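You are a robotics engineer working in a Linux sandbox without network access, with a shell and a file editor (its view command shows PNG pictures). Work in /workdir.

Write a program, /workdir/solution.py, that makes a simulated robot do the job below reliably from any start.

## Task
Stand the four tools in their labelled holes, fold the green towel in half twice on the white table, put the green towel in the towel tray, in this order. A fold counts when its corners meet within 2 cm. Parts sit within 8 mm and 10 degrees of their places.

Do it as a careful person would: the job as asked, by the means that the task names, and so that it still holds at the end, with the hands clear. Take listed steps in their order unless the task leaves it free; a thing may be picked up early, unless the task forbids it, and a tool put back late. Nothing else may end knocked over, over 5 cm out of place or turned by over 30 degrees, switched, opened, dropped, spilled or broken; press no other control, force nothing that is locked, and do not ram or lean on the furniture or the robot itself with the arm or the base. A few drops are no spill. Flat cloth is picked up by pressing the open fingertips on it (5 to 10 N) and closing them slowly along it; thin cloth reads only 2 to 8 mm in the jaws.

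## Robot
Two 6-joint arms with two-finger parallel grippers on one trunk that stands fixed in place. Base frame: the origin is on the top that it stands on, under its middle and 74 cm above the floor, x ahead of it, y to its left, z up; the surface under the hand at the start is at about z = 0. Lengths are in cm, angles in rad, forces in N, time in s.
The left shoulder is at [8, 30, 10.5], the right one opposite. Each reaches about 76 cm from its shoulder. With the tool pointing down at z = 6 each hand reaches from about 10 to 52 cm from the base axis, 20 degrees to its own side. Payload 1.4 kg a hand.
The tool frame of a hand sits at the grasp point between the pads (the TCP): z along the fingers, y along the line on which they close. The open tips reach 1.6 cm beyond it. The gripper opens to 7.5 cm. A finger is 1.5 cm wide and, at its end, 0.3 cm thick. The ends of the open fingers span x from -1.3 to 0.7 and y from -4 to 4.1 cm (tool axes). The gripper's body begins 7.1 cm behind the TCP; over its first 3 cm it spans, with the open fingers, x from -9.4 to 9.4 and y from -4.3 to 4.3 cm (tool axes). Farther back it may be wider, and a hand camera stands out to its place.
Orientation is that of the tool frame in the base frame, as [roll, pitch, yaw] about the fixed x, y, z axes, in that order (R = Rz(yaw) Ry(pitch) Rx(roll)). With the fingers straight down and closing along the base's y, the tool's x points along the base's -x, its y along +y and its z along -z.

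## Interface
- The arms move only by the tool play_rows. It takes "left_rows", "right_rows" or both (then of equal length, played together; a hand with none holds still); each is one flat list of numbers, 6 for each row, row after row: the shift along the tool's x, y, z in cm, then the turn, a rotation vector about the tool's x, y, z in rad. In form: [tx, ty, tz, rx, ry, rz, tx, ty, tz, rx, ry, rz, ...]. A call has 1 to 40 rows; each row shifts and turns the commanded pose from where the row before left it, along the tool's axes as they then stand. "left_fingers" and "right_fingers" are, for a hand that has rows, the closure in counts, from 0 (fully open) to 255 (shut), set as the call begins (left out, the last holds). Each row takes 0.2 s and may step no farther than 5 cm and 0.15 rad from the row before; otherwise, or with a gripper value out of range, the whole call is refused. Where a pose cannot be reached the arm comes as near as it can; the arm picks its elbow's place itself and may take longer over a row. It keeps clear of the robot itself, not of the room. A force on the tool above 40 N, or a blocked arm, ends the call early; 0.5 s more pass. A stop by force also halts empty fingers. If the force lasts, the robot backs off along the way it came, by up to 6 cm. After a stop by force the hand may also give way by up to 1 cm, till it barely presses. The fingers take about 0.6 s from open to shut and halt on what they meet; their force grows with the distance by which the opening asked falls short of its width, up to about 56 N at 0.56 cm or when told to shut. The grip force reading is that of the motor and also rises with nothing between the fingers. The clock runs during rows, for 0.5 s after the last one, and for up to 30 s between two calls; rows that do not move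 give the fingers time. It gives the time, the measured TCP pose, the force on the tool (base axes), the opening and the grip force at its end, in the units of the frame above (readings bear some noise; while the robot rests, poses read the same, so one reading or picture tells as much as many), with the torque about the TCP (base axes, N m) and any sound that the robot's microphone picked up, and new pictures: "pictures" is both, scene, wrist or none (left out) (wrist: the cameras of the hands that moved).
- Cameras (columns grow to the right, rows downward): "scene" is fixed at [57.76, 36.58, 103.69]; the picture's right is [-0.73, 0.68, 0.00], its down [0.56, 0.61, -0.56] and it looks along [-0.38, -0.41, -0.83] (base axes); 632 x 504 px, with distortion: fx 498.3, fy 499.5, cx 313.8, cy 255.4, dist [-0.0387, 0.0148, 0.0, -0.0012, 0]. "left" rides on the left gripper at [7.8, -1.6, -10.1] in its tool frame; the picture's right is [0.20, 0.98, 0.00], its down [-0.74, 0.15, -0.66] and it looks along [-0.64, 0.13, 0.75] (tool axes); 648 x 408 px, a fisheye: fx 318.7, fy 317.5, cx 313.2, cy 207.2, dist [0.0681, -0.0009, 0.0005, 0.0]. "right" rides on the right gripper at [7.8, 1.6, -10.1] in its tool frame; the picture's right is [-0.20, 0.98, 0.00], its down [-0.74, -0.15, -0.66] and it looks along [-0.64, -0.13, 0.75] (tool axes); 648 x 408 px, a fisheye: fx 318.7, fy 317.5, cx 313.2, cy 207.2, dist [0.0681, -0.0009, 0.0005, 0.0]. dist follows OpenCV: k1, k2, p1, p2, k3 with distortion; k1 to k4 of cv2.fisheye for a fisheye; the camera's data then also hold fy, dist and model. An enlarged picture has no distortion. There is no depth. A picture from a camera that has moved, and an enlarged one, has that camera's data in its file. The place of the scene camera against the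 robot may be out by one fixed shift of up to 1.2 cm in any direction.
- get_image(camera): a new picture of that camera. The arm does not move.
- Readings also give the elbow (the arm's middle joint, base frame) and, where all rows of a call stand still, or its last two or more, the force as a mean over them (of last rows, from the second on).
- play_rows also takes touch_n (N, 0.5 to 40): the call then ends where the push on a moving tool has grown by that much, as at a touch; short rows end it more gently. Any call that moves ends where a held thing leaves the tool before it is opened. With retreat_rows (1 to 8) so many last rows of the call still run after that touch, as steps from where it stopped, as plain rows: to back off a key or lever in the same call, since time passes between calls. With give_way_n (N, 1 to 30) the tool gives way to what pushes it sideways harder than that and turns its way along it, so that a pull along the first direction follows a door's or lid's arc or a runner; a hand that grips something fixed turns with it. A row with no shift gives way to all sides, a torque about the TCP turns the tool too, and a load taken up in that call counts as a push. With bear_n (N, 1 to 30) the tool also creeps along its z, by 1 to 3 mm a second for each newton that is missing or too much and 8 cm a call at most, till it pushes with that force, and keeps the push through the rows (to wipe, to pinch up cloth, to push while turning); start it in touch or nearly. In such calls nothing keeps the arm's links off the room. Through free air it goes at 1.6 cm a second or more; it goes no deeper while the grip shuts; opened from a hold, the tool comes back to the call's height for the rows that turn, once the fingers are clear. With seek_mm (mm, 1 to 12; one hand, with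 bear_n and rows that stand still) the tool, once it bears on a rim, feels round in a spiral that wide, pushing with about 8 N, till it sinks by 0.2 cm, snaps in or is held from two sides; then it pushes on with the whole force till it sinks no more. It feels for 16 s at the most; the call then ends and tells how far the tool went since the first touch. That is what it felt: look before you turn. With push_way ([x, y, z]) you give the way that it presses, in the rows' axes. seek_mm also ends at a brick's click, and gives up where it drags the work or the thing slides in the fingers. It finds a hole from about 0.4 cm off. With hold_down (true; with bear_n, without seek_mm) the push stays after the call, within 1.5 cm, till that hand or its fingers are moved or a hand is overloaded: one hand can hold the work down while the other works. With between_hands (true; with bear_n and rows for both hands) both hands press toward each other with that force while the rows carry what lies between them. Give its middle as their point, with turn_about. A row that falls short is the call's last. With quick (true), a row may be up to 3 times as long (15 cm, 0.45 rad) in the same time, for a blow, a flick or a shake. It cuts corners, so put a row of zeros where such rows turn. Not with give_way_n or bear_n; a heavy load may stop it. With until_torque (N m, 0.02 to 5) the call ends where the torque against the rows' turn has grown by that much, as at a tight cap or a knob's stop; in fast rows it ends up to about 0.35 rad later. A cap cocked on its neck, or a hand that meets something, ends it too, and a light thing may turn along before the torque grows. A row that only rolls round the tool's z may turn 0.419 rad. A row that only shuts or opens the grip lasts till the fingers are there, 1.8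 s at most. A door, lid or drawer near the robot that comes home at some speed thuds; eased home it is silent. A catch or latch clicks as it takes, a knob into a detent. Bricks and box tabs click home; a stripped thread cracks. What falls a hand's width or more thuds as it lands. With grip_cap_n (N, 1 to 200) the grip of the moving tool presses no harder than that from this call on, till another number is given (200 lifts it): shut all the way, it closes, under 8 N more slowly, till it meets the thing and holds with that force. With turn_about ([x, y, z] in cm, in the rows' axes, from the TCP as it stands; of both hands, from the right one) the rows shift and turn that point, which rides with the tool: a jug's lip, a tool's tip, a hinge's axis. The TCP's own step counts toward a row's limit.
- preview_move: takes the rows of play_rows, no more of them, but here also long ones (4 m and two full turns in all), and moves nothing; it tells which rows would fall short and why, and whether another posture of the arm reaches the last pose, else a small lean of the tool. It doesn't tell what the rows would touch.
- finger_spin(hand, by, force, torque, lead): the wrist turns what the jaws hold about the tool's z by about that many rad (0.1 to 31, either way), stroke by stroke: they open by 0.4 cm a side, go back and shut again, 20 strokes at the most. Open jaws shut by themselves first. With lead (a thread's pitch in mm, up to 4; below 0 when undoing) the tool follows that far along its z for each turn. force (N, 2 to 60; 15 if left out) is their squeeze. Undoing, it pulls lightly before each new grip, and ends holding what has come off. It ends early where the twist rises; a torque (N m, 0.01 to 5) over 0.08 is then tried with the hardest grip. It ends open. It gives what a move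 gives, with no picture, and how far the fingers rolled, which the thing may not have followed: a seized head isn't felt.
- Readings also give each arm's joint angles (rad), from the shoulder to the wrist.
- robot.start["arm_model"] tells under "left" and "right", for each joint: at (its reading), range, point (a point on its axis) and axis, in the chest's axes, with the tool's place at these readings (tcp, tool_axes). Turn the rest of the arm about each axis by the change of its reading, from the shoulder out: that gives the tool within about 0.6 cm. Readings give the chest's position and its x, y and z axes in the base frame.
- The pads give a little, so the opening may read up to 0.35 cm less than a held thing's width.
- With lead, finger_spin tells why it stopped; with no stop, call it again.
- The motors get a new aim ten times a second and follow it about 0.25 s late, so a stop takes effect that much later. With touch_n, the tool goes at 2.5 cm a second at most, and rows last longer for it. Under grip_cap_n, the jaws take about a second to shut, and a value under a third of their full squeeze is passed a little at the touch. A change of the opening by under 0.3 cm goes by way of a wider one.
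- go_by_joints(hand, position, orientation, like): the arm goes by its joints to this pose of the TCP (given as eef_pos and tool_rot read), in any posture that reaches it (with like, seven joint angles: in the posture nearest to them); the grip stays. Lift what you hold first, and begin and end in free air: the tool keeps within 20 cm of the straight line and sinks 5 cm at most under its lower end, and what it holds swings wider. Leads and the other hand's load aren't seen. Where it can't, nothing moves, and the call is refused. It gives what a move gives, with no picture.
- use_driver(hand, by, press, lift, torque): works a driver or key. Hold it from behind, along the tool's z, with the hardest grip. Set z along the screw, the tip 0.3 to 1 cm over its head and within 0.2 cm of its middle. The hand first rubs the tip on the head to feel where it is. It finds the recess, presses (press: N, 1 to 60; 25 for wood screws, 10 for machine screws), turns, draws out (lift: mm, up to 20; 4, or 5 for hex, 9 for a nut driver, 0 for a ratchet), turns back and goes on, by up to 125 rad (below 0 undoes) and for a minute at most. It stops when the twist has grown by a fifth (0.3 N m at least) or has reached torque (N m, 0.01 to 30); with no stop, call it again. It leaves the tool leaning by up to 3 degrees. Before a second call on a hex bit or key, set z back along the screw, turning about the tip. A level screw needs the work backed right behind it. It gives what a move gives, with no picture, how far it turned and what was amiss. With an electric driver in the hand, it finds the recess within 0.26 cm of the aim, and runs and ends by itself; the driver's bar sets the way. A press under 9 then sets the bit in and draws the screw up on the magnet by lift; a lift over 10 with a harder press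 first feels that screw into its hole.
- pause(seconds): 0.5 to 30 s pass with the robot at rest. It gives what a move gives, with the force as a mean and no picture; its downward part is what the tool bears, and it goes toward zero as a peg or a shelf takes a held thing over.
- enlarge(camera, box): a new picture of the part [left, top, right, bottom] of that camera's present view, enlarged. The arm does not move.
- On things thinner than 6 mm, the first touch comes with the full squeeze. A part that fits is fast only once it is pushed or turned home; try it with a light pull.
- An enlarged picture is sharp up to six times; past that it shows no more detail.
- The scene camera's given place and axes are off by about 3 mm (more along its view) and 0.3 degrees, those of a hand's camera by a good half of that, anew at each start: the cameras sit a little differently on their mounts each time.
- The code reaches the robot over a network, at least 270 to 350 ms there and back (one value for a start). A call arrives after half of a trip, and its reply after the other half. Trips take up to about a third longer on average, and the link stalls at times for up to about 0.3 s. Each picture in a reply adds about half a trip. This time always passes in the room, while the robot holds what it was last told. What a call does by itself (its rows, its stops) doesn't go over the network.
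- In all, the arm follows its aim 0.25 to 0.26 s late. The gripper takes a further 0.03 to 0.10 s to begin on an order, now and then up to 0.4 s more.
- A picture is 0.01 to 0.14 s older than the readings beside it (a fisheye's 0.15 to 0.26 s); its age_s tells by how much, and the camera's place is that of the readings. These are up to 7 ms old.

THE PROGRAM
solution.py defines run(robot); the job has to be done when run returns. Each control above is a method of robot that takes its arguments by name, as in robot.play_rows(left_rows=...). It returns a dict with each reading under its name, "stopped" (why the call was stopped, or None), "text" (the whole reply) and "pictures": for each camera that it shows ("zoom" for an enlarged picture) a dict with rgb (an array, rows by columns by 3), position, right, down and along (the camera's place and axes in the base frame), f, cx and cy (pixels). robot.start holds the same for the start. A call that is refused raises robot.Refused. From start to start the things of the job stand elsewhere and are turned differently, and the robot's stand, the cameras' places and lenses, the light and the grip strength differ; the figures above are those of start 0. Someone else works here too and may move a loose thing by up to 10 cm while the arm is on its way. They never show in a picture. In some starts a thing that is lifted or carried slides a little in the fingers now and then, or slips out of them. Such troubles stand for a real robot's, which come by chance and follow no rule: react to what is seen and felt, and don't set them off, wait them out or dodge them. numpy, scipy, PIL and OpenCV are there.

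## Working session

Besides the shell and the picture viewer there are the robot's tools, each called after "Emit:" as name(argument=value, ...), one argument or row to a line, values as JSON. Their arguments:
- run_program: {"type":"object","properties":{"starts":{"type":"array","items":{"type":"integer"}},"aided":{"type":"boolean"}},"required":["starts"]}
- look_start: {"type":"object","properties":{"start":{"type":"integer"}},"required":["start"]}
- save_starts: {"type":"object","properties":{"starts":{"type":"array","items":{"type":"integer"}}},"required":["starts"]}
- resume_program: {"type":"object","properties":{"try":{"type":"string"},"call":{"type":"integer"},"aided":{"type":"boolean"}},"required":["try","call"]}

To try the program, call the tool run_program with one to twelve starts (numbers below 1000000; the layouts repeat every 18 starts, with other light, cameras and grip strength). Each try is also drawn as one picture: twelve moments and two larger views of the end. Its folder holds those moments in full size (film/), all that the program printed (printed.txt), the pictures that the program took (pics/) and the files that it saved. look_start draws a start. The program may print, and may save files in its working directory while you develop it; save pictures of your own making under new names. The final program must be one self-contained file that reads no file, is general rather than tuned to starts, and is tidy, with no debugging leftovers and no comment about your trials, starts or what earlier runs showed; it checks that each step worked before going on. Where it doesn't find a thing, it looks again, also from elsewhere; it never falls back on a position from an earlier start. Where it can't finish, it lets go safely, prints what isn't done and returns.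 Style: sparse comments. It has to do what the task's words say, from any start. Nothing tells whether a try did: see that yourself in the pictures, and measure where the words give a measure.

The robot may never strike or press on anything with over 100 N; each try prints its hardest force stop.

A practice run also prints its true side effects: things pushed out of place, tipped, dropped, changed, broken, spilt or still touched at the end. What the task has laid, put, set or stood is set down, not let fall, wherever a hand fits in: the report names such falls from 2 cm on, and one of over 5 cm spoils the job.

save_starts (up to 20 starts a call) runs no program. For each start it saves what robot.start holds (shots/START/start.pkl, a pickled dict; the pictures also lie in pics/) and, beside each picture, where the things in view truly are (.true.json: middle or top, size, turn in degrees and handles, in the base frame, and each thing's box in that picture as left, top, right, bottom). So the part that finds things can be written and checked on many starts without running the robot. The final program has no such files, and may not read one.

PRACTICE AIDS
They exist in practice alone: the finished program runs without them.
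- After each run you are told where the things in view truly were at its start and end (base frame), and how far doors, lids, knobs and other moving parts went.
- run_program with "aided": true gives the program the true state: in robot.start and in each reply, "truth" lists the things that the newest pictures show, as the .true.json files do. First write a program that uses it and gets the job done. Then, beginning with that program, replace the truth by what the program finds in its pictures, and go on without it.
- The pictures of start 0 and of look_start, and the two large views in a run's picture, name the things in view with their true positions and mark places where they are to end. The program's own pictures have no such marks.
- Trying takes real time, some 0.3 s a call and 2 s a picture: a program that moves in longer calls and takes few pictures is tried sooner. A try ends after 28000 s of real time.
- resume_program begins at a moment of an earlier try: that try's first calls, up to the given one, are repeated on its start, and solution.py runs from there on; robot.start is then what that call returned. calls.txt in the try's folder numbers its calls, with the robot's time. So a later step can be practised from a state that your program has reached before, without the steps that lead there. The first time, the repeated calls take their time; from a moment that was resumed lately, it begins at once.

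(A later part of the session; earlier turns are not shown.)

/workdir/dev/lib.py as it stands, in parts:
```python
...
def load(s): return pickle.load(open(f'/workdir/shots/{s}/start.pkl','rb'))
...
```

```bash
cd /workdir && python3 dev/sm.py 48; cat src/20_arm.py src/24_room.py
```

```text
18: @89 DIAGONAL g.14 h103:45[22,50,13,2] g.33 h127:45[11,8,33,43] g.18 span142:31.7 @152 EDGE g.22,.01 <the right hand does not hold the towel> @173 DIAGONAL g.29 h188:45[3,14,52,24] g.22 h210:45[49,28,4,14] g.17 span232:32.6 @242 DIAGONAL g.2 h257:42[22,44,25,12] g.2 h274:38[21,9,22,44] g.33 span296:31.4 @306 EDGE g.03,.18 <the left hand does not hold the towel> @329 EDGE g.17,.23 @361 DIAGONAL max 42.2 42.2 real time 1148 cpu 35
19: @112 DIAGONAL g.2 h124:45[4,11,47,29] g.32 h145:45[50,22,8,20] g.24 span161:25.7 @171 DIAGONAL g.28 h184:45[50,24,3,11] g.21 h205:45[1,13,49,22] g.29 span226:32.5 @236 DIAGONAL g.2 h250:45[24,51,14,4] g.22 h268:45[14,3,24,51] g.34 span288:36.0 @298 EDGE <the towel is no longer as it was> @317 DIAGONAL max 38.0 38.1 real time 1028 cpu 32
20: @105 DIAGONAL <the towel is no longer as it was> @119 DIAGONAL g.24 h134:45[8,15,49,34] <the towel is no longer as it was> @146 DIAGONAL g.2 h159:45[28,55,17,6] g.22 h179:38[14,11,42,45] g.28 span202:36.1 @212 EDGE g.21,.26 @246 EDGE <the towel is no longer as it was> @266 EDGE <the towel is no longer as it was> @285 EDGE g.26,.86 @322 DIAGONAL max 40.7 40.7 real time 982 cpu 32
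23: @97 DIAGONAL <the towel is no longer as it was> @114 DIAGONAL g.26 h127:40[17,10,40,53] g.25 h152:38[41,46,13,12] g.31 span173:34.5 @183 EDGE max 38.9 38.9 real time 554 cpu 19
24: @85 DIAGONAL g.2 h101:45[21,49,12,1] g.26 h123:44[9,6,33,42] g.23 span138:32.3 @148 DIAGONAL g.24 h163:45[47,27,2,10] g.3 h185:45[1,13,48,23] g.3 span202:36.1 @212 DIAGONAL g.46 h228:45[22,47,11,2] g.13 h246:45[11,2,20,48] g.22 span267:36.7 @277 DIAGONAL max 37.8 37.8 real time 847 cpu 28
28: @102 DIAGONAL <the towel is no longer as it was> @107 DIAGONAL g.39 h124:39[13,10,37,52] <the towel is no longer as it was> @136 DIAGONAL <the towel is no longer as it was> @152 DIAGONAL max 24.5 24.5 real time 414 cpu 19
29: @83 DIAGONAL g.17 h97:45[21,49,12,1] <the towel is no longer as it was> @109 DIAGONAL <the towel is no longer as it was> @114 DIAGONAL g.29 h128:37[44,24,11,19] <the towel is no longer as it was> @140 DIAGONAL max 23.0 23.2 real time 406 cpu 20
30: @84 DIAGONAL g.21 h100:45[23,51,13,2] g.21 h122:43[9,7,35,41] g.42 span145:36.0 @155 EDGE <the towel is no longer as it was> @162 EDGE <the towel is no longer as it was> @169 EDGE <the towel is no longer as it was> @176 EDGE <the towel is no longer as it was> @183 DIAGONAL g.36 h196:43[49,29,5,15] g.26 h220:43[6,14,49,30] g.18 span237:27.2 @247 EDGE <the towel is no longer as it was> @254 EDGE <the towel is no longer as it was> @261 EDGE <the towel is no longer as it was> @268 EDGE <the towel is no longer as it was> @275 DIAGONAL g.14 h292:45[15,7,26,52] g.36 h313:41[35,44,13,10] <the towel is no longer as it was> @325 DIAGONAL max 22.6 22.6 real time 1053 cpu 45
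32: @97 DIAGONAL g.17 h112:45[22,51,14,4] g.27 h136:45[19,7,24,50] g.27 span154:32.8 @164 DIAGONAL g.36 h179:44[21,10,28,48] g.21 h199:45[53,25,3,15] g.22 span215:29.2 @225 DIAGONAL g.37 h240:43[8,19,48,26] g.23 h262:43[53,25,4,15] g.31 span278:37.3 @288 EDGE g.18,.21 <the right hand cannot reach far enough> @310 EDGE g.26,.34 <the right hand cannot reach far enough> @334 EDGE g.26,.77 <stopped in row 19 (right hand): the arm was bl> @362 DIAGONAL max 31.5 31.5 real time 1232 cpu 36
35: @102 DIAGONAL g.19 h115:41[4,10,47,28] <the towel is no longer as it was> @127 DIAGONAL <the towel is no longer as it was> @132 DIAGONAL g.2 h144:45[6,9,44,33] g.19 h165:45[24,50,13,2] g.19 span182:31.7 @192 DIAGONAL max 33.4 33.4 real time 597 cpu 23
class Pose:
    def __init__(self, pos, rot):
        self.pos, self.rot = np.array(pos, float), np.array(rot, float)

    def moved(self, shift):
        return Pose(self.pos + shift, self.rot)

    def raised(self, height):
        return self.moved(UP * height)

    def turned(self, rotation, about):
        return Pose(about + rotation @ (self.pos - about), rotation @ self.rot)

    def to_world(self, points):
        return np.asarray(points, float) @ self.rot.T + self.pos

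    def to_local(self, points):
        return (np.asarray(points, float) - self.pos) @ self.rot

    def toward(self, other, part):
        swing = turn(part * rotvec(self.rot.T @ other.rot))
        return Pose(self.pos + part * (other.pos - self.pos), self.rot @ swing)

    def angle_to(self, other):
        return float(np.arccos(np.clip((np.sum(self.rot * other.rot) - 1) / 2, -1, 1)))


def pointing(yaw, tilt=0.0):
    """Fingers down and tipped forward by tilt, the hand camera looking along yaw."""
    return turn(UP * yaw) @ turn([0, -tilt, 0]) @ np.diag([-1.0, 1.0, -1.0])


class Kinematics:
    """Joints: base yaw, shoulder, elbow and wrist pitch, wrist yaw, roll."""

    UPPER_ARM, FOREARM, FOREARM_BEND, WRIST = 26.4, np.hypot(24.5, 6.0), np.arctan2(6.0, 24.5), 7.4
    SHOULDER, STRAIGHTEST_ELBOW, STIFFNESS = vec(2.0, 10.5), -0.8, 8000.0
    WRIST_TO_TCP = vec(4.4, 0.0, 16.63)
    LEVEL_TOOL = np.array([[0.0, 0, 1], [0, 1, 0], [-1, 0, 0]])
    USED = [0, 1, 3, 4, 5, 6]
    ZERO = vec(0, 0, np.pi / 2, 0, np.pi / 2, 0)

    def __init__(self, model):
        self.base = at(model["point"][0], 0.0)
        side = np.sign(model["axis"][0][2])
        self.sign = vec(side, 1, 1, 1, side, side)
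        self.low, self.high = np.sort([self.from_reading(end) for end in np.transpose(model["range"])], 0)
        self.low[2] = max(self.low[2], self.STRAIGHTEST_ELBOW)

    def from_reading(self, angles):
        return (np.asarray(angles, float)[self.USED] - self.ZERO) * self.sign

    def chain(self, q):
        """Shoulder, elbow, wrist pitch joint and wrist centre."""
        slopes = [np.pi / 2 - q[1], self.FOREARM_BEND - q[1] - q[2], -q[1] - q[2] - q[3]]
        links = vec(self.UPPER_ARM, self.FOREARM, self.WRIST)[:, None] * np.c_[np.cos(slopes), np.sin(slopes)]
        plane = np.cumsum(np.vstack([self.SHOULDER, links]), 0)
        return self.base + plane[:, :1] * heading(q[0]) + plane[:, 1:] * UP

    def forward(self, q):
        rot = turn(UP * q[0]) @ turn([0, sum(q[1:4]), 0]) @ turn(-UP * q[4]) @ turn([q[5], 0, 0]) @ self.LEVEL_TOOL
        return Pose(self.chain(q)[-1] + rot @ self.WRIST_TO_TCP, rot)

    def inverse(self, pose):
        wrist = pose.pos - pose.rot @ self.WRIST_TO_TCP - self.base
        yaw = bearing(wrist)
        m = turn(-UP * yaw) @ pose.rot @ self.LEVEL_TOOL.T
        pitch = np.arctan2(-m[2, 0], m[0, 0])
        reach = vec(norm(wrist[:2]), wrist[2]) - self.SHOULDER - self.WRIST * vec(np.cos(pitch), -np.sin(pitch))
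        a, b, c = self.UPPER_ARM, self.FOREARM, norm(reach)
        if not 3 < c < a + b:
            return None
        shoulder = np.pi / 2 - bearing(reach) - np.arccos((a * a + c * c - b * b) / (2 * a * c))
        elbow = np.pi / 2 + self.FOREARM_BEND - np.arccos((a * a + b * b - c * c) / (2 * a * b))
        return vec(yaw, shoulder, elbow, pitch - shoulder - elbow, -np.arcsin(np.clip(m[1, 0], -1, 1)),
                   np.arctan2(-m[1, 2], m[1, 1]))

    def margin(self, pose):
        """Radians left to the nearest joint limit; below zero the pose is out of reach."""
        q = self.inverse(pose)
        return -1.0 if q is None else float(min((q - self.low).min(), (self.high - q).min()))

    def eased(self, pose, spare=0.05, pivot=(0, 0, 0), level=(0, 0, 0)):
        """The pose, tipped outward just enough to be within reach and little along the direction to be kept level."""
        outward = heading(bearing(pose.to_world(-self.WRIST_TO_TCP) - self.base))
        axis = unit(np.cross(outward - 0.6 * (outward @ level) * np.asarray(level), UP))
        for angle in np.arange(0, 1.9, 0.035):
            tipped = pose.turned(turn(axis * angle), pose.to_world(pivot))
            if self.margin(tipped) >= spare:
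                return tipped
        return None

    def braced(self, pose, force):
        """What to command so that the soft shoulder and elbow hold the pose while it presses down with this force."""
        q = self.inverse(pose)
        levers = (pose.pos - self.chain(q)[:2]) @ heading(q[0])
        return self.forward(q + np.r_[0, force * levers / self.STIFFNESS, 0, 0, 0])

    def sweep(self, start, goal):
        """Poses along the straight way of the joints, both ends included."""
        count = int(max(norm(goal.pos - start.pos) / 2.0, start.angle_to(goal) / 0.1)) + 2
        return [self.forward(q) for q in np.linspace(self.inverse(start), self.inverse(goal), count)]


FULL_OPENING = 7.5
TABLE_LOW, TABLE_HIGH = vec(-19, -63.5), vec(50, 35.5)
# Finger plate outline in the tool frame: x, z and thickness.
FINGER = np.array([[0.6, 1.6, 0.3], [-0.9, 1.6, 0.3], [-2.4, 0, 0.6], [-4.2, -2, 1.2], [-6.6, -4, 1.9],
                   [-9.5, -5.3, 2.4], [-9.5, -6.8, 2.4], [0.7, -6.8, 2.4], [0.7, -5.3, 2.4], [0.6, -0.5, 0.7]])
PALM = box_corners([-4.4, 0, -7.3], [5.1, 4.3, 1.1])


def finger_points(opening, side, plate=FINGER):
    x, z, thickness = plate.T
    return np.vstack([np.c_[x, side * (opening / 2 + outer * thickness), z] for outer in (0, 1)])


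def hand_balls(arm, opening):
    """Centres and radii of balls that outline the hand, in the tool frame."""
    rim = np.vstack([np.linspace(a, b, 4)[1:] for a, b in zip(FINGER, np.roll(FINGER, 1, 0))])
    plate = np.vstack([rim, [[-1, -1, 0.9], [-1.5, -3, 1.6], [-3.5, -3.5, 1.8], [-2, -5, 2.3], [-5, -5, 2.3]]])
    palm = np.array([[x, y, -7.3] for x in np.linspace(-8.4, -0.4, 5) for y in np.linspace(-3.2, 3.2, 4)])
    camera = vec(8.6, 1.7 * arm.sign[0], -10.7)
    parts = [(finger_points(opening, 1, plate), 0), (finger_points(opening, -1, plate), 0), (palm, 1.1),
             (np.linspace([-4.4, 0, -10], [-4.4, 0, -17], 3), 3.5), (np.linspace([-1, 0, -11.8], camera, 6), 0.6),
             (camera[None], 1.9)]
    return np.vstack([p for p, _ in parts]), np.concatenate([np.full(len(p), r) for p, r in parts])


def link_balls(arm, joints):
    shoulder, elbow, pitch, wrist = arm.chain(joints)
    motor = wrist + 5.8 * turn(UP * joints[0]) @ turn([0, sum(joints[1:4]), 0]) @ UP
    centres = np.vstack([np.linspace(shoulder, elbow, 6), np.linspace(elbow, pitch, 6)[1:], wrist, motor])
    return centres, vec(4.5, 4, 4, 4, 4, 5.5, 5.5, 5, 4, 4, 4.3, 3.8, 4.5)


def all_balls(arm, pose):
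    hand, links = hand_balls(arm, arm.opening), link_balls(arm, arm.inverse(pose))
    return np.vstack([pose.to_world(hand[0]), links[0]]), np.r_[hand[1], links[1]]


def from_segment(points, a, b):
    along = np.clip((points - a) @ (b - a) / max((b - a) @ (b - a), 1e-9), 0, 1)
    return np.linalg.norm(points - a - along[..., None] * (b - a), axis=-1)


def rod(a, b, radius):
    return lambda points: from_segment(points, np.asarray(a, float), np.asarray(b, float)) - radius


def block(pose, corners):
    middle, half = corners.mean(0), np.ptp(corners, axis=0) / 2

    def distance(points):
        out = abs(pose.to_local(points) - middle) - half
        return np.linalg.norm(np.maximum(out, 0), axis=-1) + np.minimum(out.max(-1), 0)
    return distance


def walls(points):
    return (points[..., :2] - TABLE_LOW).min(-1) + 0.5


def on_table(points, margin=0.0):
    return np.all((points[..., :2] > TABLE_LOW + margin) & (points[..., :2] < TABLE_HIGH - margin), -1)


class Space:
    """The room that an arm, with what it holds, has among the obstacles."""

    def __init__(self, arm, obstacles=(), opening=FULL_OPENING, load=None):
        self.arm = arm
        self.obstacles = [walls, rod([0, 0, 0], [0, 0, 90], 3.0), rod([0, 0, 0], [0, 0, 5], 5.0), *obstacles]
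        self.centres, self.radii = hand_balls(arm, opening)
        self.bulky = self.centres[:, 2] < -3
        if load is not None:
            self.centres, self.radii = np.vstack([self.centres, load[0]]), np.r_[self.radii, load[1]]
            self.bulky = np.r_[self.bulky, np.zeros(len(load[1]), bool)]

    def room(self, pose):
        arm = self.arm
        if arm.margin(pose) < 0:
            return -9.0
        hand, joints = pose.to_world(self.centres), arm.inverse(pose)
        links, radii = link_balls(arm, joints)
        points = np.vstack([hand, links])
        outside = np.min([obstacle(points) for obstacle in self.obstacles], 0) - np.r_[self.radii, radii]
        own = np.minimum(rod(arm.base, arm.base + 10 * UP, 5.0)(hand), rod(*arm.chain(joints)[:2], 5.3)(hand))
        return float(min(outside.min(), 2 * (own - self.radii).min(), (hand[:, 2] - self.radii)[self.bulky].min()))

    def route(self, goal, wanted=2.0):
        """Up, across by the joints and down again, no higher or wider than needed."""
        arm, best = self.arm, (-9.0, None)
        start = arm.forward(np.clip(arm.joints, arm.low + 0.002, arm.high - 0.002))
        ends = [(end, max(self.room(end), 0.3)) for end in (start, goal)]

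        def spare(pose):
            needs = [room + 0.15 * norm((pose.pos - end.pos)[:2]) for end, room in ends]
            return self.room(pose) - min(wanted, *needs)

        def column(end):
            poses = [end] + [arm.eased(end.raised(height)) for height in range(3, 22, 3)]
            return list(takewhile(lambda pose: pose is end or pose is not None and spare(pose) > -0.3, poses))

        rise, fall = column(start), column(goal)
        for up, down, out in sorted(product(range(len(rise)), range(len(fall)), (0, 2, 4, -2)), key=norm):
            middle = (arm.inverse(rise[up]) + arm.inverse(fall[down])) / 2
            via = arm.forward(middle + 0.1 * out * vec(0, 1, -1, 0, 0, 0))
            if spare(via) < best[0]:
                continue
            across = arm.sweep(rise[up], via)[1:] + arm.sweep(via, fall[down])[1:-1]
            least = min(map(spare, across))
            if least > best[0] + 0.1:
                best = least, rise[1:up + 1] + across + fall[down::-1]
            if least > -0.1:
                break
        note("route", up, down, out, best[0]) if best[0] < -0.1 else 0
        if best[1] is None or min(map(self.room, best[1][1:-1]), default=1) < min(0.1, self.room(start)):
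            raise Failed(f"no clear way for the {arm.name} hand")
        return best[1]
```

```bash
cd /workdir && python3 dev/lm.py 4 380 48_18 152 173 242 306 329 361 48_20 212 246 285 322 48_23 183 48_24 148 212 277 48_30 155 247
```

```text
(no output)
```

View /workdir/v/m.png

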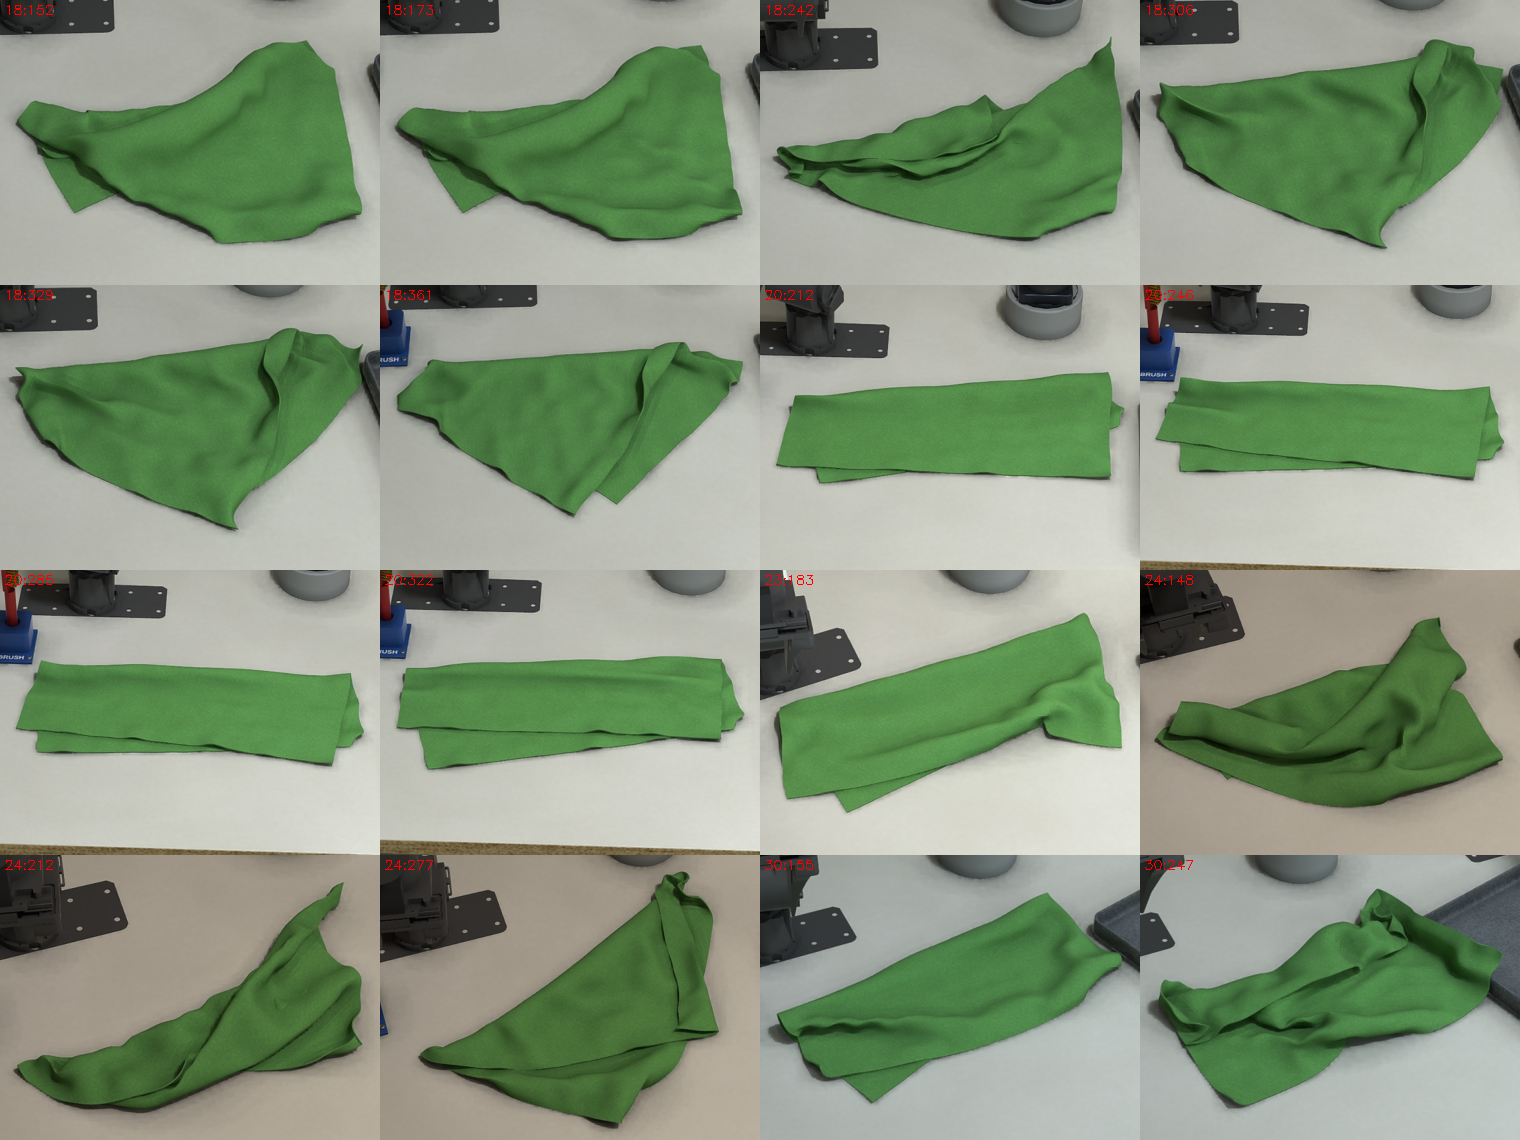

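```bash
cd /workdir && sed -n '/TOOLS DONE/,$p' runs/048_start30/notes.txt | head -40 | cut -c1-330; python3 - <<'E'
import pickle
for s,(a,b) in {30:(84,150),18:(89,145),24:(85,140)}.items():
    out=[]
    with open('/workdir/runs/048_start%d/log.pkl'%s,'rb') as f:
        while True:
            try: e=pickle.load(f)
            except Exception: break
            if e[3]['pictures'] and a<=e[0]<=b: out.append((e[0],list(e[3]['pictures'])[0][0]))
    print(s,out)
E
```

```text
[80 160s] TOOLS DONE [] [([15.5, -43.9, 4.1], 0, 0.4), ([15.5, -48.4, 5.0], 0, 0.4), ([15.5, -53.3, 6.2], 0, 0.4), ([15.6, -39.3, 6.9], 0, 0.4)]
[84 170s] 298 [([29.9, -19.6], 71), ([32.6, 5.4], 95), ([22.2, 1.7], 90)] ([[21.3, -13.7, 0.1], [30.5, -19.6, 0.5], [28.5, 3.7, 0.1], [23.9, 1.1, 0.1]], 0.24, 5.3)
[84 170s] == fold_once [0, 0, 1, 0, 0, 0]
[84 170s] == lay_by_edge [0, 1, 1, 0, 0, 0]
[84 170s] flaps []
[84 170s] == lay_by_diagonal [1, 1, 1, 0, 0, 0]
[86 176s] match [ 0.6 -0.8] 0.882
[95 190s] match [ 0.7 -1.1] 0.846
[96 194s] shut [('right', 0.21, ([-0.27,  0.32]), (-0.146), (-0.008))]
[98 197s] gripped [0.21] [[21.3, -13.7, 0.1], [29.4, -20.0, 1.3], [28.5, 3.7, 0.1], [23.9, 1.1, 0.1]]
[100 204s] hangs 44.605 [[18.1, -4.7, 22.7], [22.0, -3.7, 50.9], [22.1, -2.0, 12.6], [23.7, -9.2, 2.2]]
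[107 218s] 369 [([17.0, -32.1], 81), ([27.7, -40.1], 98), ([30.8, -35.9], 132), ([33.6, -29.7], 96), ([29.7, -14.6], 136), ([25.0, -9.4], 126), ([14.5, -11.5], 79)] ([[22.9, -25.7, 0.2], [30.5, -33.8, 2.9], [25.5, -14.3, 1.2], [25.0, -11.3, 0.1]], 0.3, 5.9)
[109 228s] match [0.3 0.9] 0.918
[117 240s] match [-0.1  0.9] 0.935
[118 244s] shut [('right', 0.2, ([ 0.47, -0.01]), (0.190), (-0.008))]
[120 246s] gripped [0.21] [[22.8, -25.5, 0.2], [30.4, -33.6, 2.9], [25.4, -14.4, 1.1], [24.9, -11.2, 0.1]]
[122 253s] hangs 43.112 [[21.9, -5.0, 9.3], [18.2, -4.6, 7.1], [24.9, -4.3, 35.0], [23.3, -1.4, 41.1]]
[125 259s] 452 [([-0.5, -22.2], 45), ([0.5, -25.5], 47), ([24.8, -32.6], 88), ([30.7, -16.9], 125), ([27.9, -8.8], 127), ([14.5, -9.3], 97)] ([[25.3, -12.5, 1.1], [21.7, -15.0, 0.1], [32.1, -30.2, 9.5], [29.7, -30.9, 15.3]], 0.24, 23.8)
[127 270s] match [1.  0.4] 0.917
[138 286s] match [0.8 0.4] 0.934
[139 290s] shut [('left', 0.41, ([ 0.41, -0.31]), (0.114), (-0.008))]
[141 293s] gripped [0.42] [[25.1, -12.7, 0.9], [21.7, -14.4, 0.2], [32.9, -30.9, 9.6], [29.5, -31.3, 15.0]]
   ! 142 None ['left hand out of reach, approached as far as the arm can: row 7 (row 7: joint 6 at its end (1 is at the shoulder); short by 0.3 cm and 0.14 rad)']
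   ! 143 None ['left hand out of reach, approached as far as the arm can: row 1 (row 1: joint 6 at its end (1 is at the shoulder); short by 0.4 cm and 0.087 rad)']
[143 296s] hanging [0.41, 0.25] [[24.8, -14.4, 1.3], [21.6, -12.0, 4.1], [33.2, -31.3, 9.3], [29.9, -30.7, 15.0]]
[145 304s] span 35.964 [ 0.7 -0.1  1.9] [[25.1, -14.3, 1.5], [21.6, -9.4, 4.3], [43.7, -33.0, 10.1], [41.0, -33.2, 16.1]]
[146 311s] hanging [0.41, 0.25] [[38.1, 6.3, 7.9], [37.7, 1.1, 19.2], [48.2, -24.6, 10.0], [48.6, -27.9, 16.4]]
[155 329s] 583 [([17.9, -32.4], 99), ([33.3, -27.7], 93), ([24.9, 6.4], 87), ([10.9, 4.1], 86)] ([[23.4, 3.9, 0.2], [17.3, 2.0, 0.1], [33.4, -27.8, 0.2], [28.0, -31.3, 1.9]], 0.47, 3.7)
[155 329s] == lay_by_edge [1, 1, 0, 0, 0, 0]
[155 329s] flaps [(([10.93,  4.15]), ([ 17.9 , -32.44]), 0.0, (0.62)), (([24.86,  6.38]), ([ 33.32, -27.66]), 0.016, (-0.5))]
[158 342s] match [2.5 0.1] 0.778
Trying again: the towel is no longer as it was
[162 351s] 583 [([18.1, -32.5], 96), ([33.3, -27.7], 93), ([24.9, 6.3], 86), ([10.8, 4.1], 84)] ([[23.4, 3.9, 0.2], [17.3, 2.0, 0.1], [33.4, -27.8, 0.2], [28.0, -31.3, 1.9]], 0.47, 3.7)
[162 351s] == lay_by_edge [1, 2, 0, 0, 0, 0]
[162 351s] flaps [(([10.84,  4.14]), ([ 18.11, -32.53]), 0.0, (0.62)), (([24.93,  6.34]), ([ 33.31, -27.7 ]), 0.015, (-0.51))]
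[165 363s] match [2.5 0.1] 0.781
Trying again: the towel is no longer as it was
[169 372s] 584 [([17.9, -32.5], 97), ([33.3, -27.7], 94), ([24.7, 6.4], 88), ([11.0, 4.2], 86)] ([[23.4, 3.9, 0.2], [17.3, 2.0, 0.1], [33.4, -27.8, 0.2], [28.0, -31.3, 1.9]], 0.47, 3.7)
[169 372s] == lay_by_edge [1, 3, 0, 0, 0, 0]
[169 372s] flaps [(([10.98,  4.19]), ([ 17.94, -32.46]), 0.0, (0.62)), (([24.73,  6.38]), ([ 33.29, -27.72]), 0.018, (-0.5))]
30 [(84, 'z'), (86, 'r'), (95, 'r'), (100, 's'), (106, 's'), (107, 'z'), (109, 'r'), (117, 'r'), (122, 's'), (124, 's'), (125, 'z'), (127, 'l'), (138, 'l'), (144, 'z'), (147, 'z')]
18 [(89, 'z'), (91, 'r'), (98, 'r'), (103, 's'), (109, 's'), (110, 'z'), (112, 'r'), (122, 'r'), (127, 's'), (129, 's'), (130, 'z'), (132, 'l'), (136, 'l'), (141, 'z'), (144, 'z')]
24 [(85, 'z'), (87, 'r'), (96, 'r'), (101, 's'), (107, 's'), (108, 'z'), (110, 'r'), (118, 'r'), (123, 's'), (125, 's'), (126, 'z'), (128, 'l'), (132, 'l'), (137, 'z'), (140, 'z')]
```

```bash
cd /workdir && python3 dev/lm.py 4 380 48_30 84 100 107 109 48_18 89 103 110 112 48_24 85 101 108 110 48_35 144 165 169 171
```

```text
(no output)
```

View /workdir/v/m.png

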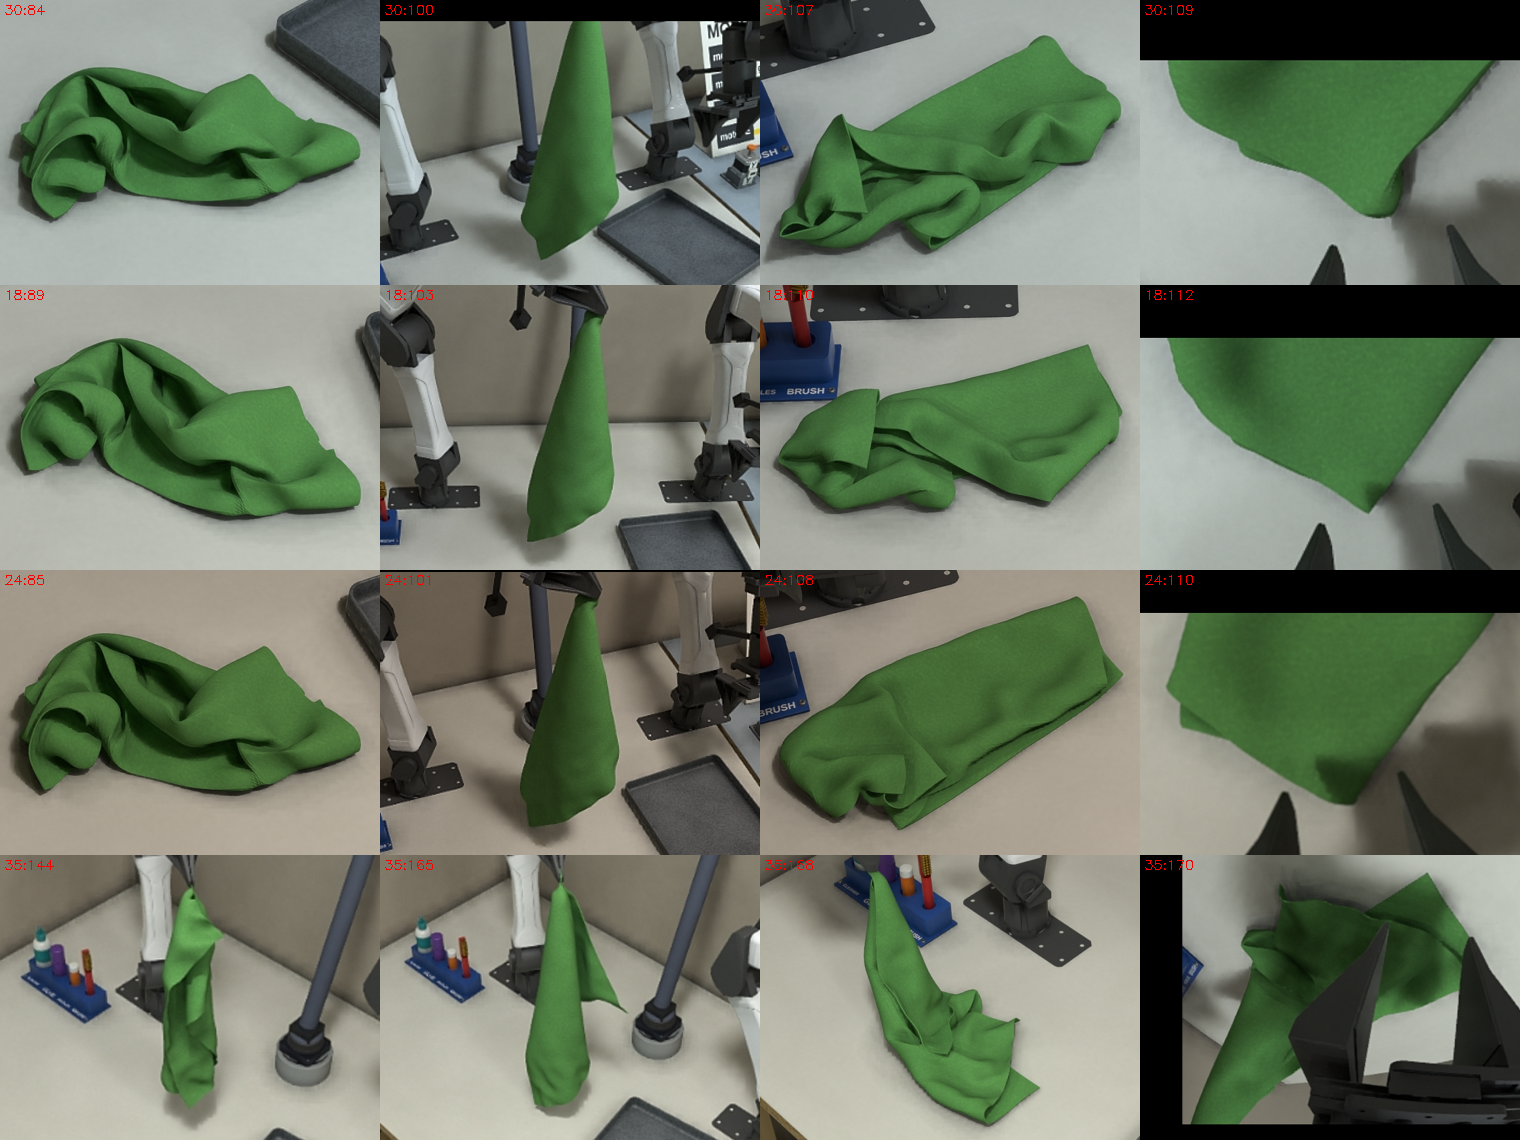

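```bash
cd /workdir; for s in 19 20 23 28 29 35; do echo -n "$s: "; grep -B1 "no longer" runs/048_start$s/notes.txt | grep match | tr '\n' ' '; echo; done; grep -h " match " runs/048_*/notes.txt | awk '{print $NF}' | sort -n | awk '{a[NR]=$1} END{for(i=0;i<=10;i++) printf "%s ", a[int(1+i*(NR-1)/10)]; print NR}'; cat dev/lib.py | head -60; cat src/10_camera.py | sed -n 1,95p
```

```text
19: [311 686s] match [ 2.4 -0.6] 0.89 
20: [114 233s] match [ 1.8 -2.5] 0.853 [143 297s] match [ 2.5 -0.2] 0.845 [260 556s] match [ 2.4 -0.4] 0.908 [279 596s] match [ 2.5 -0.3] 0.895 
23: [109 217s] match [ 1.3 -2.5] 0.812 
28: [104 224s] match [ 0.3 -2.5] 0.847 [133 289s] match [ 2.5 -0.4] 0.437 [147 315s] match [2.5 0. ] 0.866 
29: [106 229s] match [-1.2  2.5] 0.904 [111 244s] match [-1.2  2.5] 0.916 [137 304s] match [-1.6  2.4] 0.9 
35: [124 264s] match [-1.   2.5] 0.7 [129 277s] match [-0.7  2.5] 0.667 
0.437 0.845 0.871 0.887 0.904 0.92 0.93 0.939 0.947 0.957 0.976 182
import glob,pickle,json,os,sys
_src=''.join(open(f).read() for f in sorted(glob.glob('/workdir/src/*.py')))
exec(compile(_src,'/workdir/dev/_all.py','exec'))
open('/workdir/dev/_all.py','w').write(_src)
np.set_printoptions(precision=2,suppress=True,linewidth=200)
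def load(s): return pickle.load(open(f'/workdir/shots/{s}/start.pkl','rb'))
def truth(s,cam='scene'): return {t['name']:t for t in json.load(open(f'/workdir/shots/{s}/pics/000_{cam}.true.json'))['things']}
def pic(path):
    d=json.load(open(path[:-4]+'.json')); d['rgb']=cv2.imread(path)[:,:,::-1].copy(); return d
def save(name,rgb): cv2.imwrite('/workdir/v/'+name+'.png',rgb[:,:,::-1] if rgb.ndim==3 else rgb)
def tile(ims,cols):
    ims=[i if i.ndim==3 else np.dstack([i]*3) for i in ims]
    h=max(i.shape[0] for i in ims); w=max(i.shape[1] for i in ims)
    ims=[cv2.copyMakeBorder(i,0,h-i.shape[0],0,w-i.shape[1],0) for i in ims]
    while len(ims)%cols: ims.append(np.zeros_like(ims[0]))
    return np.vstack([np.hstack(ims[i:i+cols]) for i in range(0,len(ims),cols)])
def poly(im,px,col=(255,0,0),closed=True,th=1):
    cv2.polylines(im,[np.round(np.clip(px,-3000,3000)*16).astype(np.int32)],closed,col,th,cv2.LINE_AA,4)
def note(*a): print(*a)
def rundir(k): return glob.glob('/workdir/runs/%03d_*'%k)[0] if isinstance(k,int) else '/workdir/runs/%03d_start%d'%k
def readlog(k,decode=True):
    out=[]
    with open(rundir(k)+'/log.pkl','rb') as f:
        while True:
            try: e=pickle.load(f)
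            except Exception: break
            if decode:
                for p in e[3]['pictures'].values(): p['rgb']=cv2.imdecode(p['rgb'],1)
            out.append(e)
    return out
def tr(r): return {t['name']:t for t in r.get('truth') or []}
def label(im,s): cv2.putText(im,str(s),(4,16),0,0.55,(255,0,0),2); return im
def hview(L,n,side='right'):
    v=View(L[n][3]['pictures'][side]); m=n
    while side+'_eef_pos' not in L[m][3]: m-=1
    arm=Arm(side,L[0][3]); arm.read(L[m][3]); o=arm.opening
    v.blind=grown(np.any([v.covered_by(arm.pose.to_world(p)) for p in [finger_points(o,1),finger_points(o,-1),PALM]],0),5)
    return v,arm
def crop(v,pts,draw,scale=3,pad=25,mask=None):
    px=v.project(pts); lo=np.maximum(px.min(0)-pad,0).astype(int); hi=np.minimum(px.max(0)+pad,v.size).astype(int)
    im=v.rgb[lo[1]:hi[1],lo[0]:hi[0]]; im=np.clip(im*(190/np.percentile(v.rgb,90)),0,255).astype(np.uint8)
    im=cv2.resize(im,None,fx=scale,fy=scale,interpolation=cv2.INTER_CUBIC)
    if mask is not None:
        m=cv2.resize(mask[lo[1]:hi[1],lo[0]:hi[0]].astype(np.uint8),None,fx=scale,fy=scale,interpolation=cv2.INTER_NEAREST)
        cv2.drawContours(im,cv2.findContours(m,cv2.RETR_LIST,cv2.CHAIN_APPROX_NONE)[0],-1,(0,255,0),1)
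    for p in draw: poly(im,(cv2.convexHull(v.project(p).astype(np.float32))[:,0]-lo+0.5)*scale-0.5,(0,0,255))
    return im
class Fake:
    """kinematics only"""
    def __init__(s,d):
        s.start=d; s.arms={n:Arm(n,d) for n in ('left','right')}; s.rows=0; s.worst=9
    def get_image(s,camera): return {'pictures':s.start['pictures']}
    def play_rows(s,**k):
        r={'stopped':None}
        for n,a in s.arms.items():
            for row in np.reshape(k.get(n+'_rows',[]),(-1,6)):
                a.pose=Pose(a.pose.to_world(row[:3]),a.pose.rot@turn(row[3:])); s.rows+=1; s.worst=min(s.worst,a.margin(a.pose))
            if n+'_fingers' in k: a.opening=7.5*(1-k[n+'_fingers']/255)
            q=np.zeros(7); q[a.USED]=a.inverse(a.pose)*a.sign+a.ZERO
            r.update({n+'_eef_pos':a.pose.pos,n+'_tool_rot':Rotation.from_matrix(a.pose.rot).as_euler('xyz'),n+'_joint angles':q,n+'_ft_force':[0,0,0],n+'_gripper_width':a.opening})
class View:
    """A picture together with the camera that took it."""

    def __init__(self, picture):
        self.rgb = picture["rgb"]
        self.pos = np.array(picture["position"], float)
        axes = np.column_stack([picture[k] for k in ("right", "down", "along")])
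        self.rot = turn(rotvec(axes))
        self.focal = vec(picture["f"], picture.get("fy", picture["f"]))
        self.centre = vec(picture["cx"], picture["cy"])
        self.dist = np.array(picture.get("dist", np.zeros(5)), float)
        self.fisheye = picture.get("model") == "fisheye"
        self.size = vec(self.rgb.shape[1], self.rgb.shape[0])
        self.hsv = None
        self.blind = np.zeros(self.rgb.shape[:2], bool)

    def bend(self, xy):
        r2 = (xy ** 2).sum(-1, keepdims=True)
        k1, k2, p1, p2, k3 = self.dist
        x, y = xy[..., :1], xy[..., 1:]
        skew = np.concatenate([2 * p1 * x * y + p2 * (r2 + 2 * x * x), p1 * (r2 + 2 * y * y) + 2 * p2 * x * y], -1)
        return xy * (1 + r2 * (k1 + r2 * (k2 + r2 * k3))) + skew

    def fisheye_gain(self, angle):
        return 1 + sum(k * angle ** (2 * i + 2) for i, k in enumerate(self.dist))

    def project(self, points):
        c = (np.asarray(points, float) - self.pos) @ self.rot
        if self.fisheye:
            r = np.maximum(np.linalg.norm(c[..., :2], axis=-1, keepdims=True), 1e-9)
            angle = np.arctan2(r, c[..., 2:])
            xy = c[..., :2] / r * angle * self.fisheye_gain(angle)
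        else:
            xy = self.bend(c[..., :2] / np.maximum(c[..., 2:], 1e-3))
        return xy * self.focal + self.centre

    def rays(self, pixels):
        seen = (np.asarray(pixels, float) - self.centre) / self.focal
        if self.fisheye:
            angle = r = np.maximum(np.linalg.norm(seen, axis=-1, keepdims=True), 1e-9)
            for _ in range(8):
                angle = r / self.fisheye_gain(angle)
            c = np.concatenate([seen / r * np.sin(angle), np.cos(angle)], -1)
        else:
            xy = seen
            for _ in range(6):
                xy = xy + seen - self.bend(xy)
            c = unit(np.concatenate([xy, np.ones_like(xy[..., :1])], -1))
        return c @ self.rot.T

    def on_level(self, pixels, z=0.0):
        d = self.rays(pixels)
        return self.pos + d * (z - self.pos[2]) / np.minimum(d[..., 2:], -1e-3)

    def scale(self, point):
        """Pixels per cm at the point."""
        return self.focal[0] / norm(point - self.pos)

    def shows(self, pixels, margin=0):
        return np.all((pixels >= margin) & (pixels <= self.size - 1 - margin), -1)

    def hides(self, points):
        return sample((~self.blind).astype(np.float32), self.project(points)) < 0.5

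    def covered_by(self, points):
        mask = np.zeros(self.rgb.shape[:2], np.uint8)
        hull = cv2.convexHull(np.round(np.clip(self.project(points), -5000, 5000)).astype(np.int32))
        return cv2.fillConvexPoly(mask, hull, 1) > 0


class Map:
    """A level grid over the table; rows run along x, columns along y."""

    def __init__(self, low, high, cell):
        self.low, self.cell = np.asarray(low, float)[:2], cell
        axes = [np.arange(self.low[i], high[i], cell) for i in (0, 1)]
        self.xy = np.stack(np.meshgrid(*axes, indexing="ij"), -1)

    def points(self, z=0.0):
        return np.c_[self.xy.reshape(-1, 2), np.full(self.xy[..., 0].size, z)]

    def cells(self, xy):
        return (np.asarray(xy, float)[..., :2] - self.low) / self.cell

    def picture(self, view, z=0.0, image=None):
        return sample(view.rgb if image is None else image, view.project(self.points(z)).reshape(self.xy.shape))


def sample(image, pixels):
    pixels = np.asarray(pixels, np.float32)
    if pixels.ndim == 2:
        return sample(image, pixels[None])[0]
    return cv2.remap(image, pixels, None, cv2.INTER_LINEAR)
```

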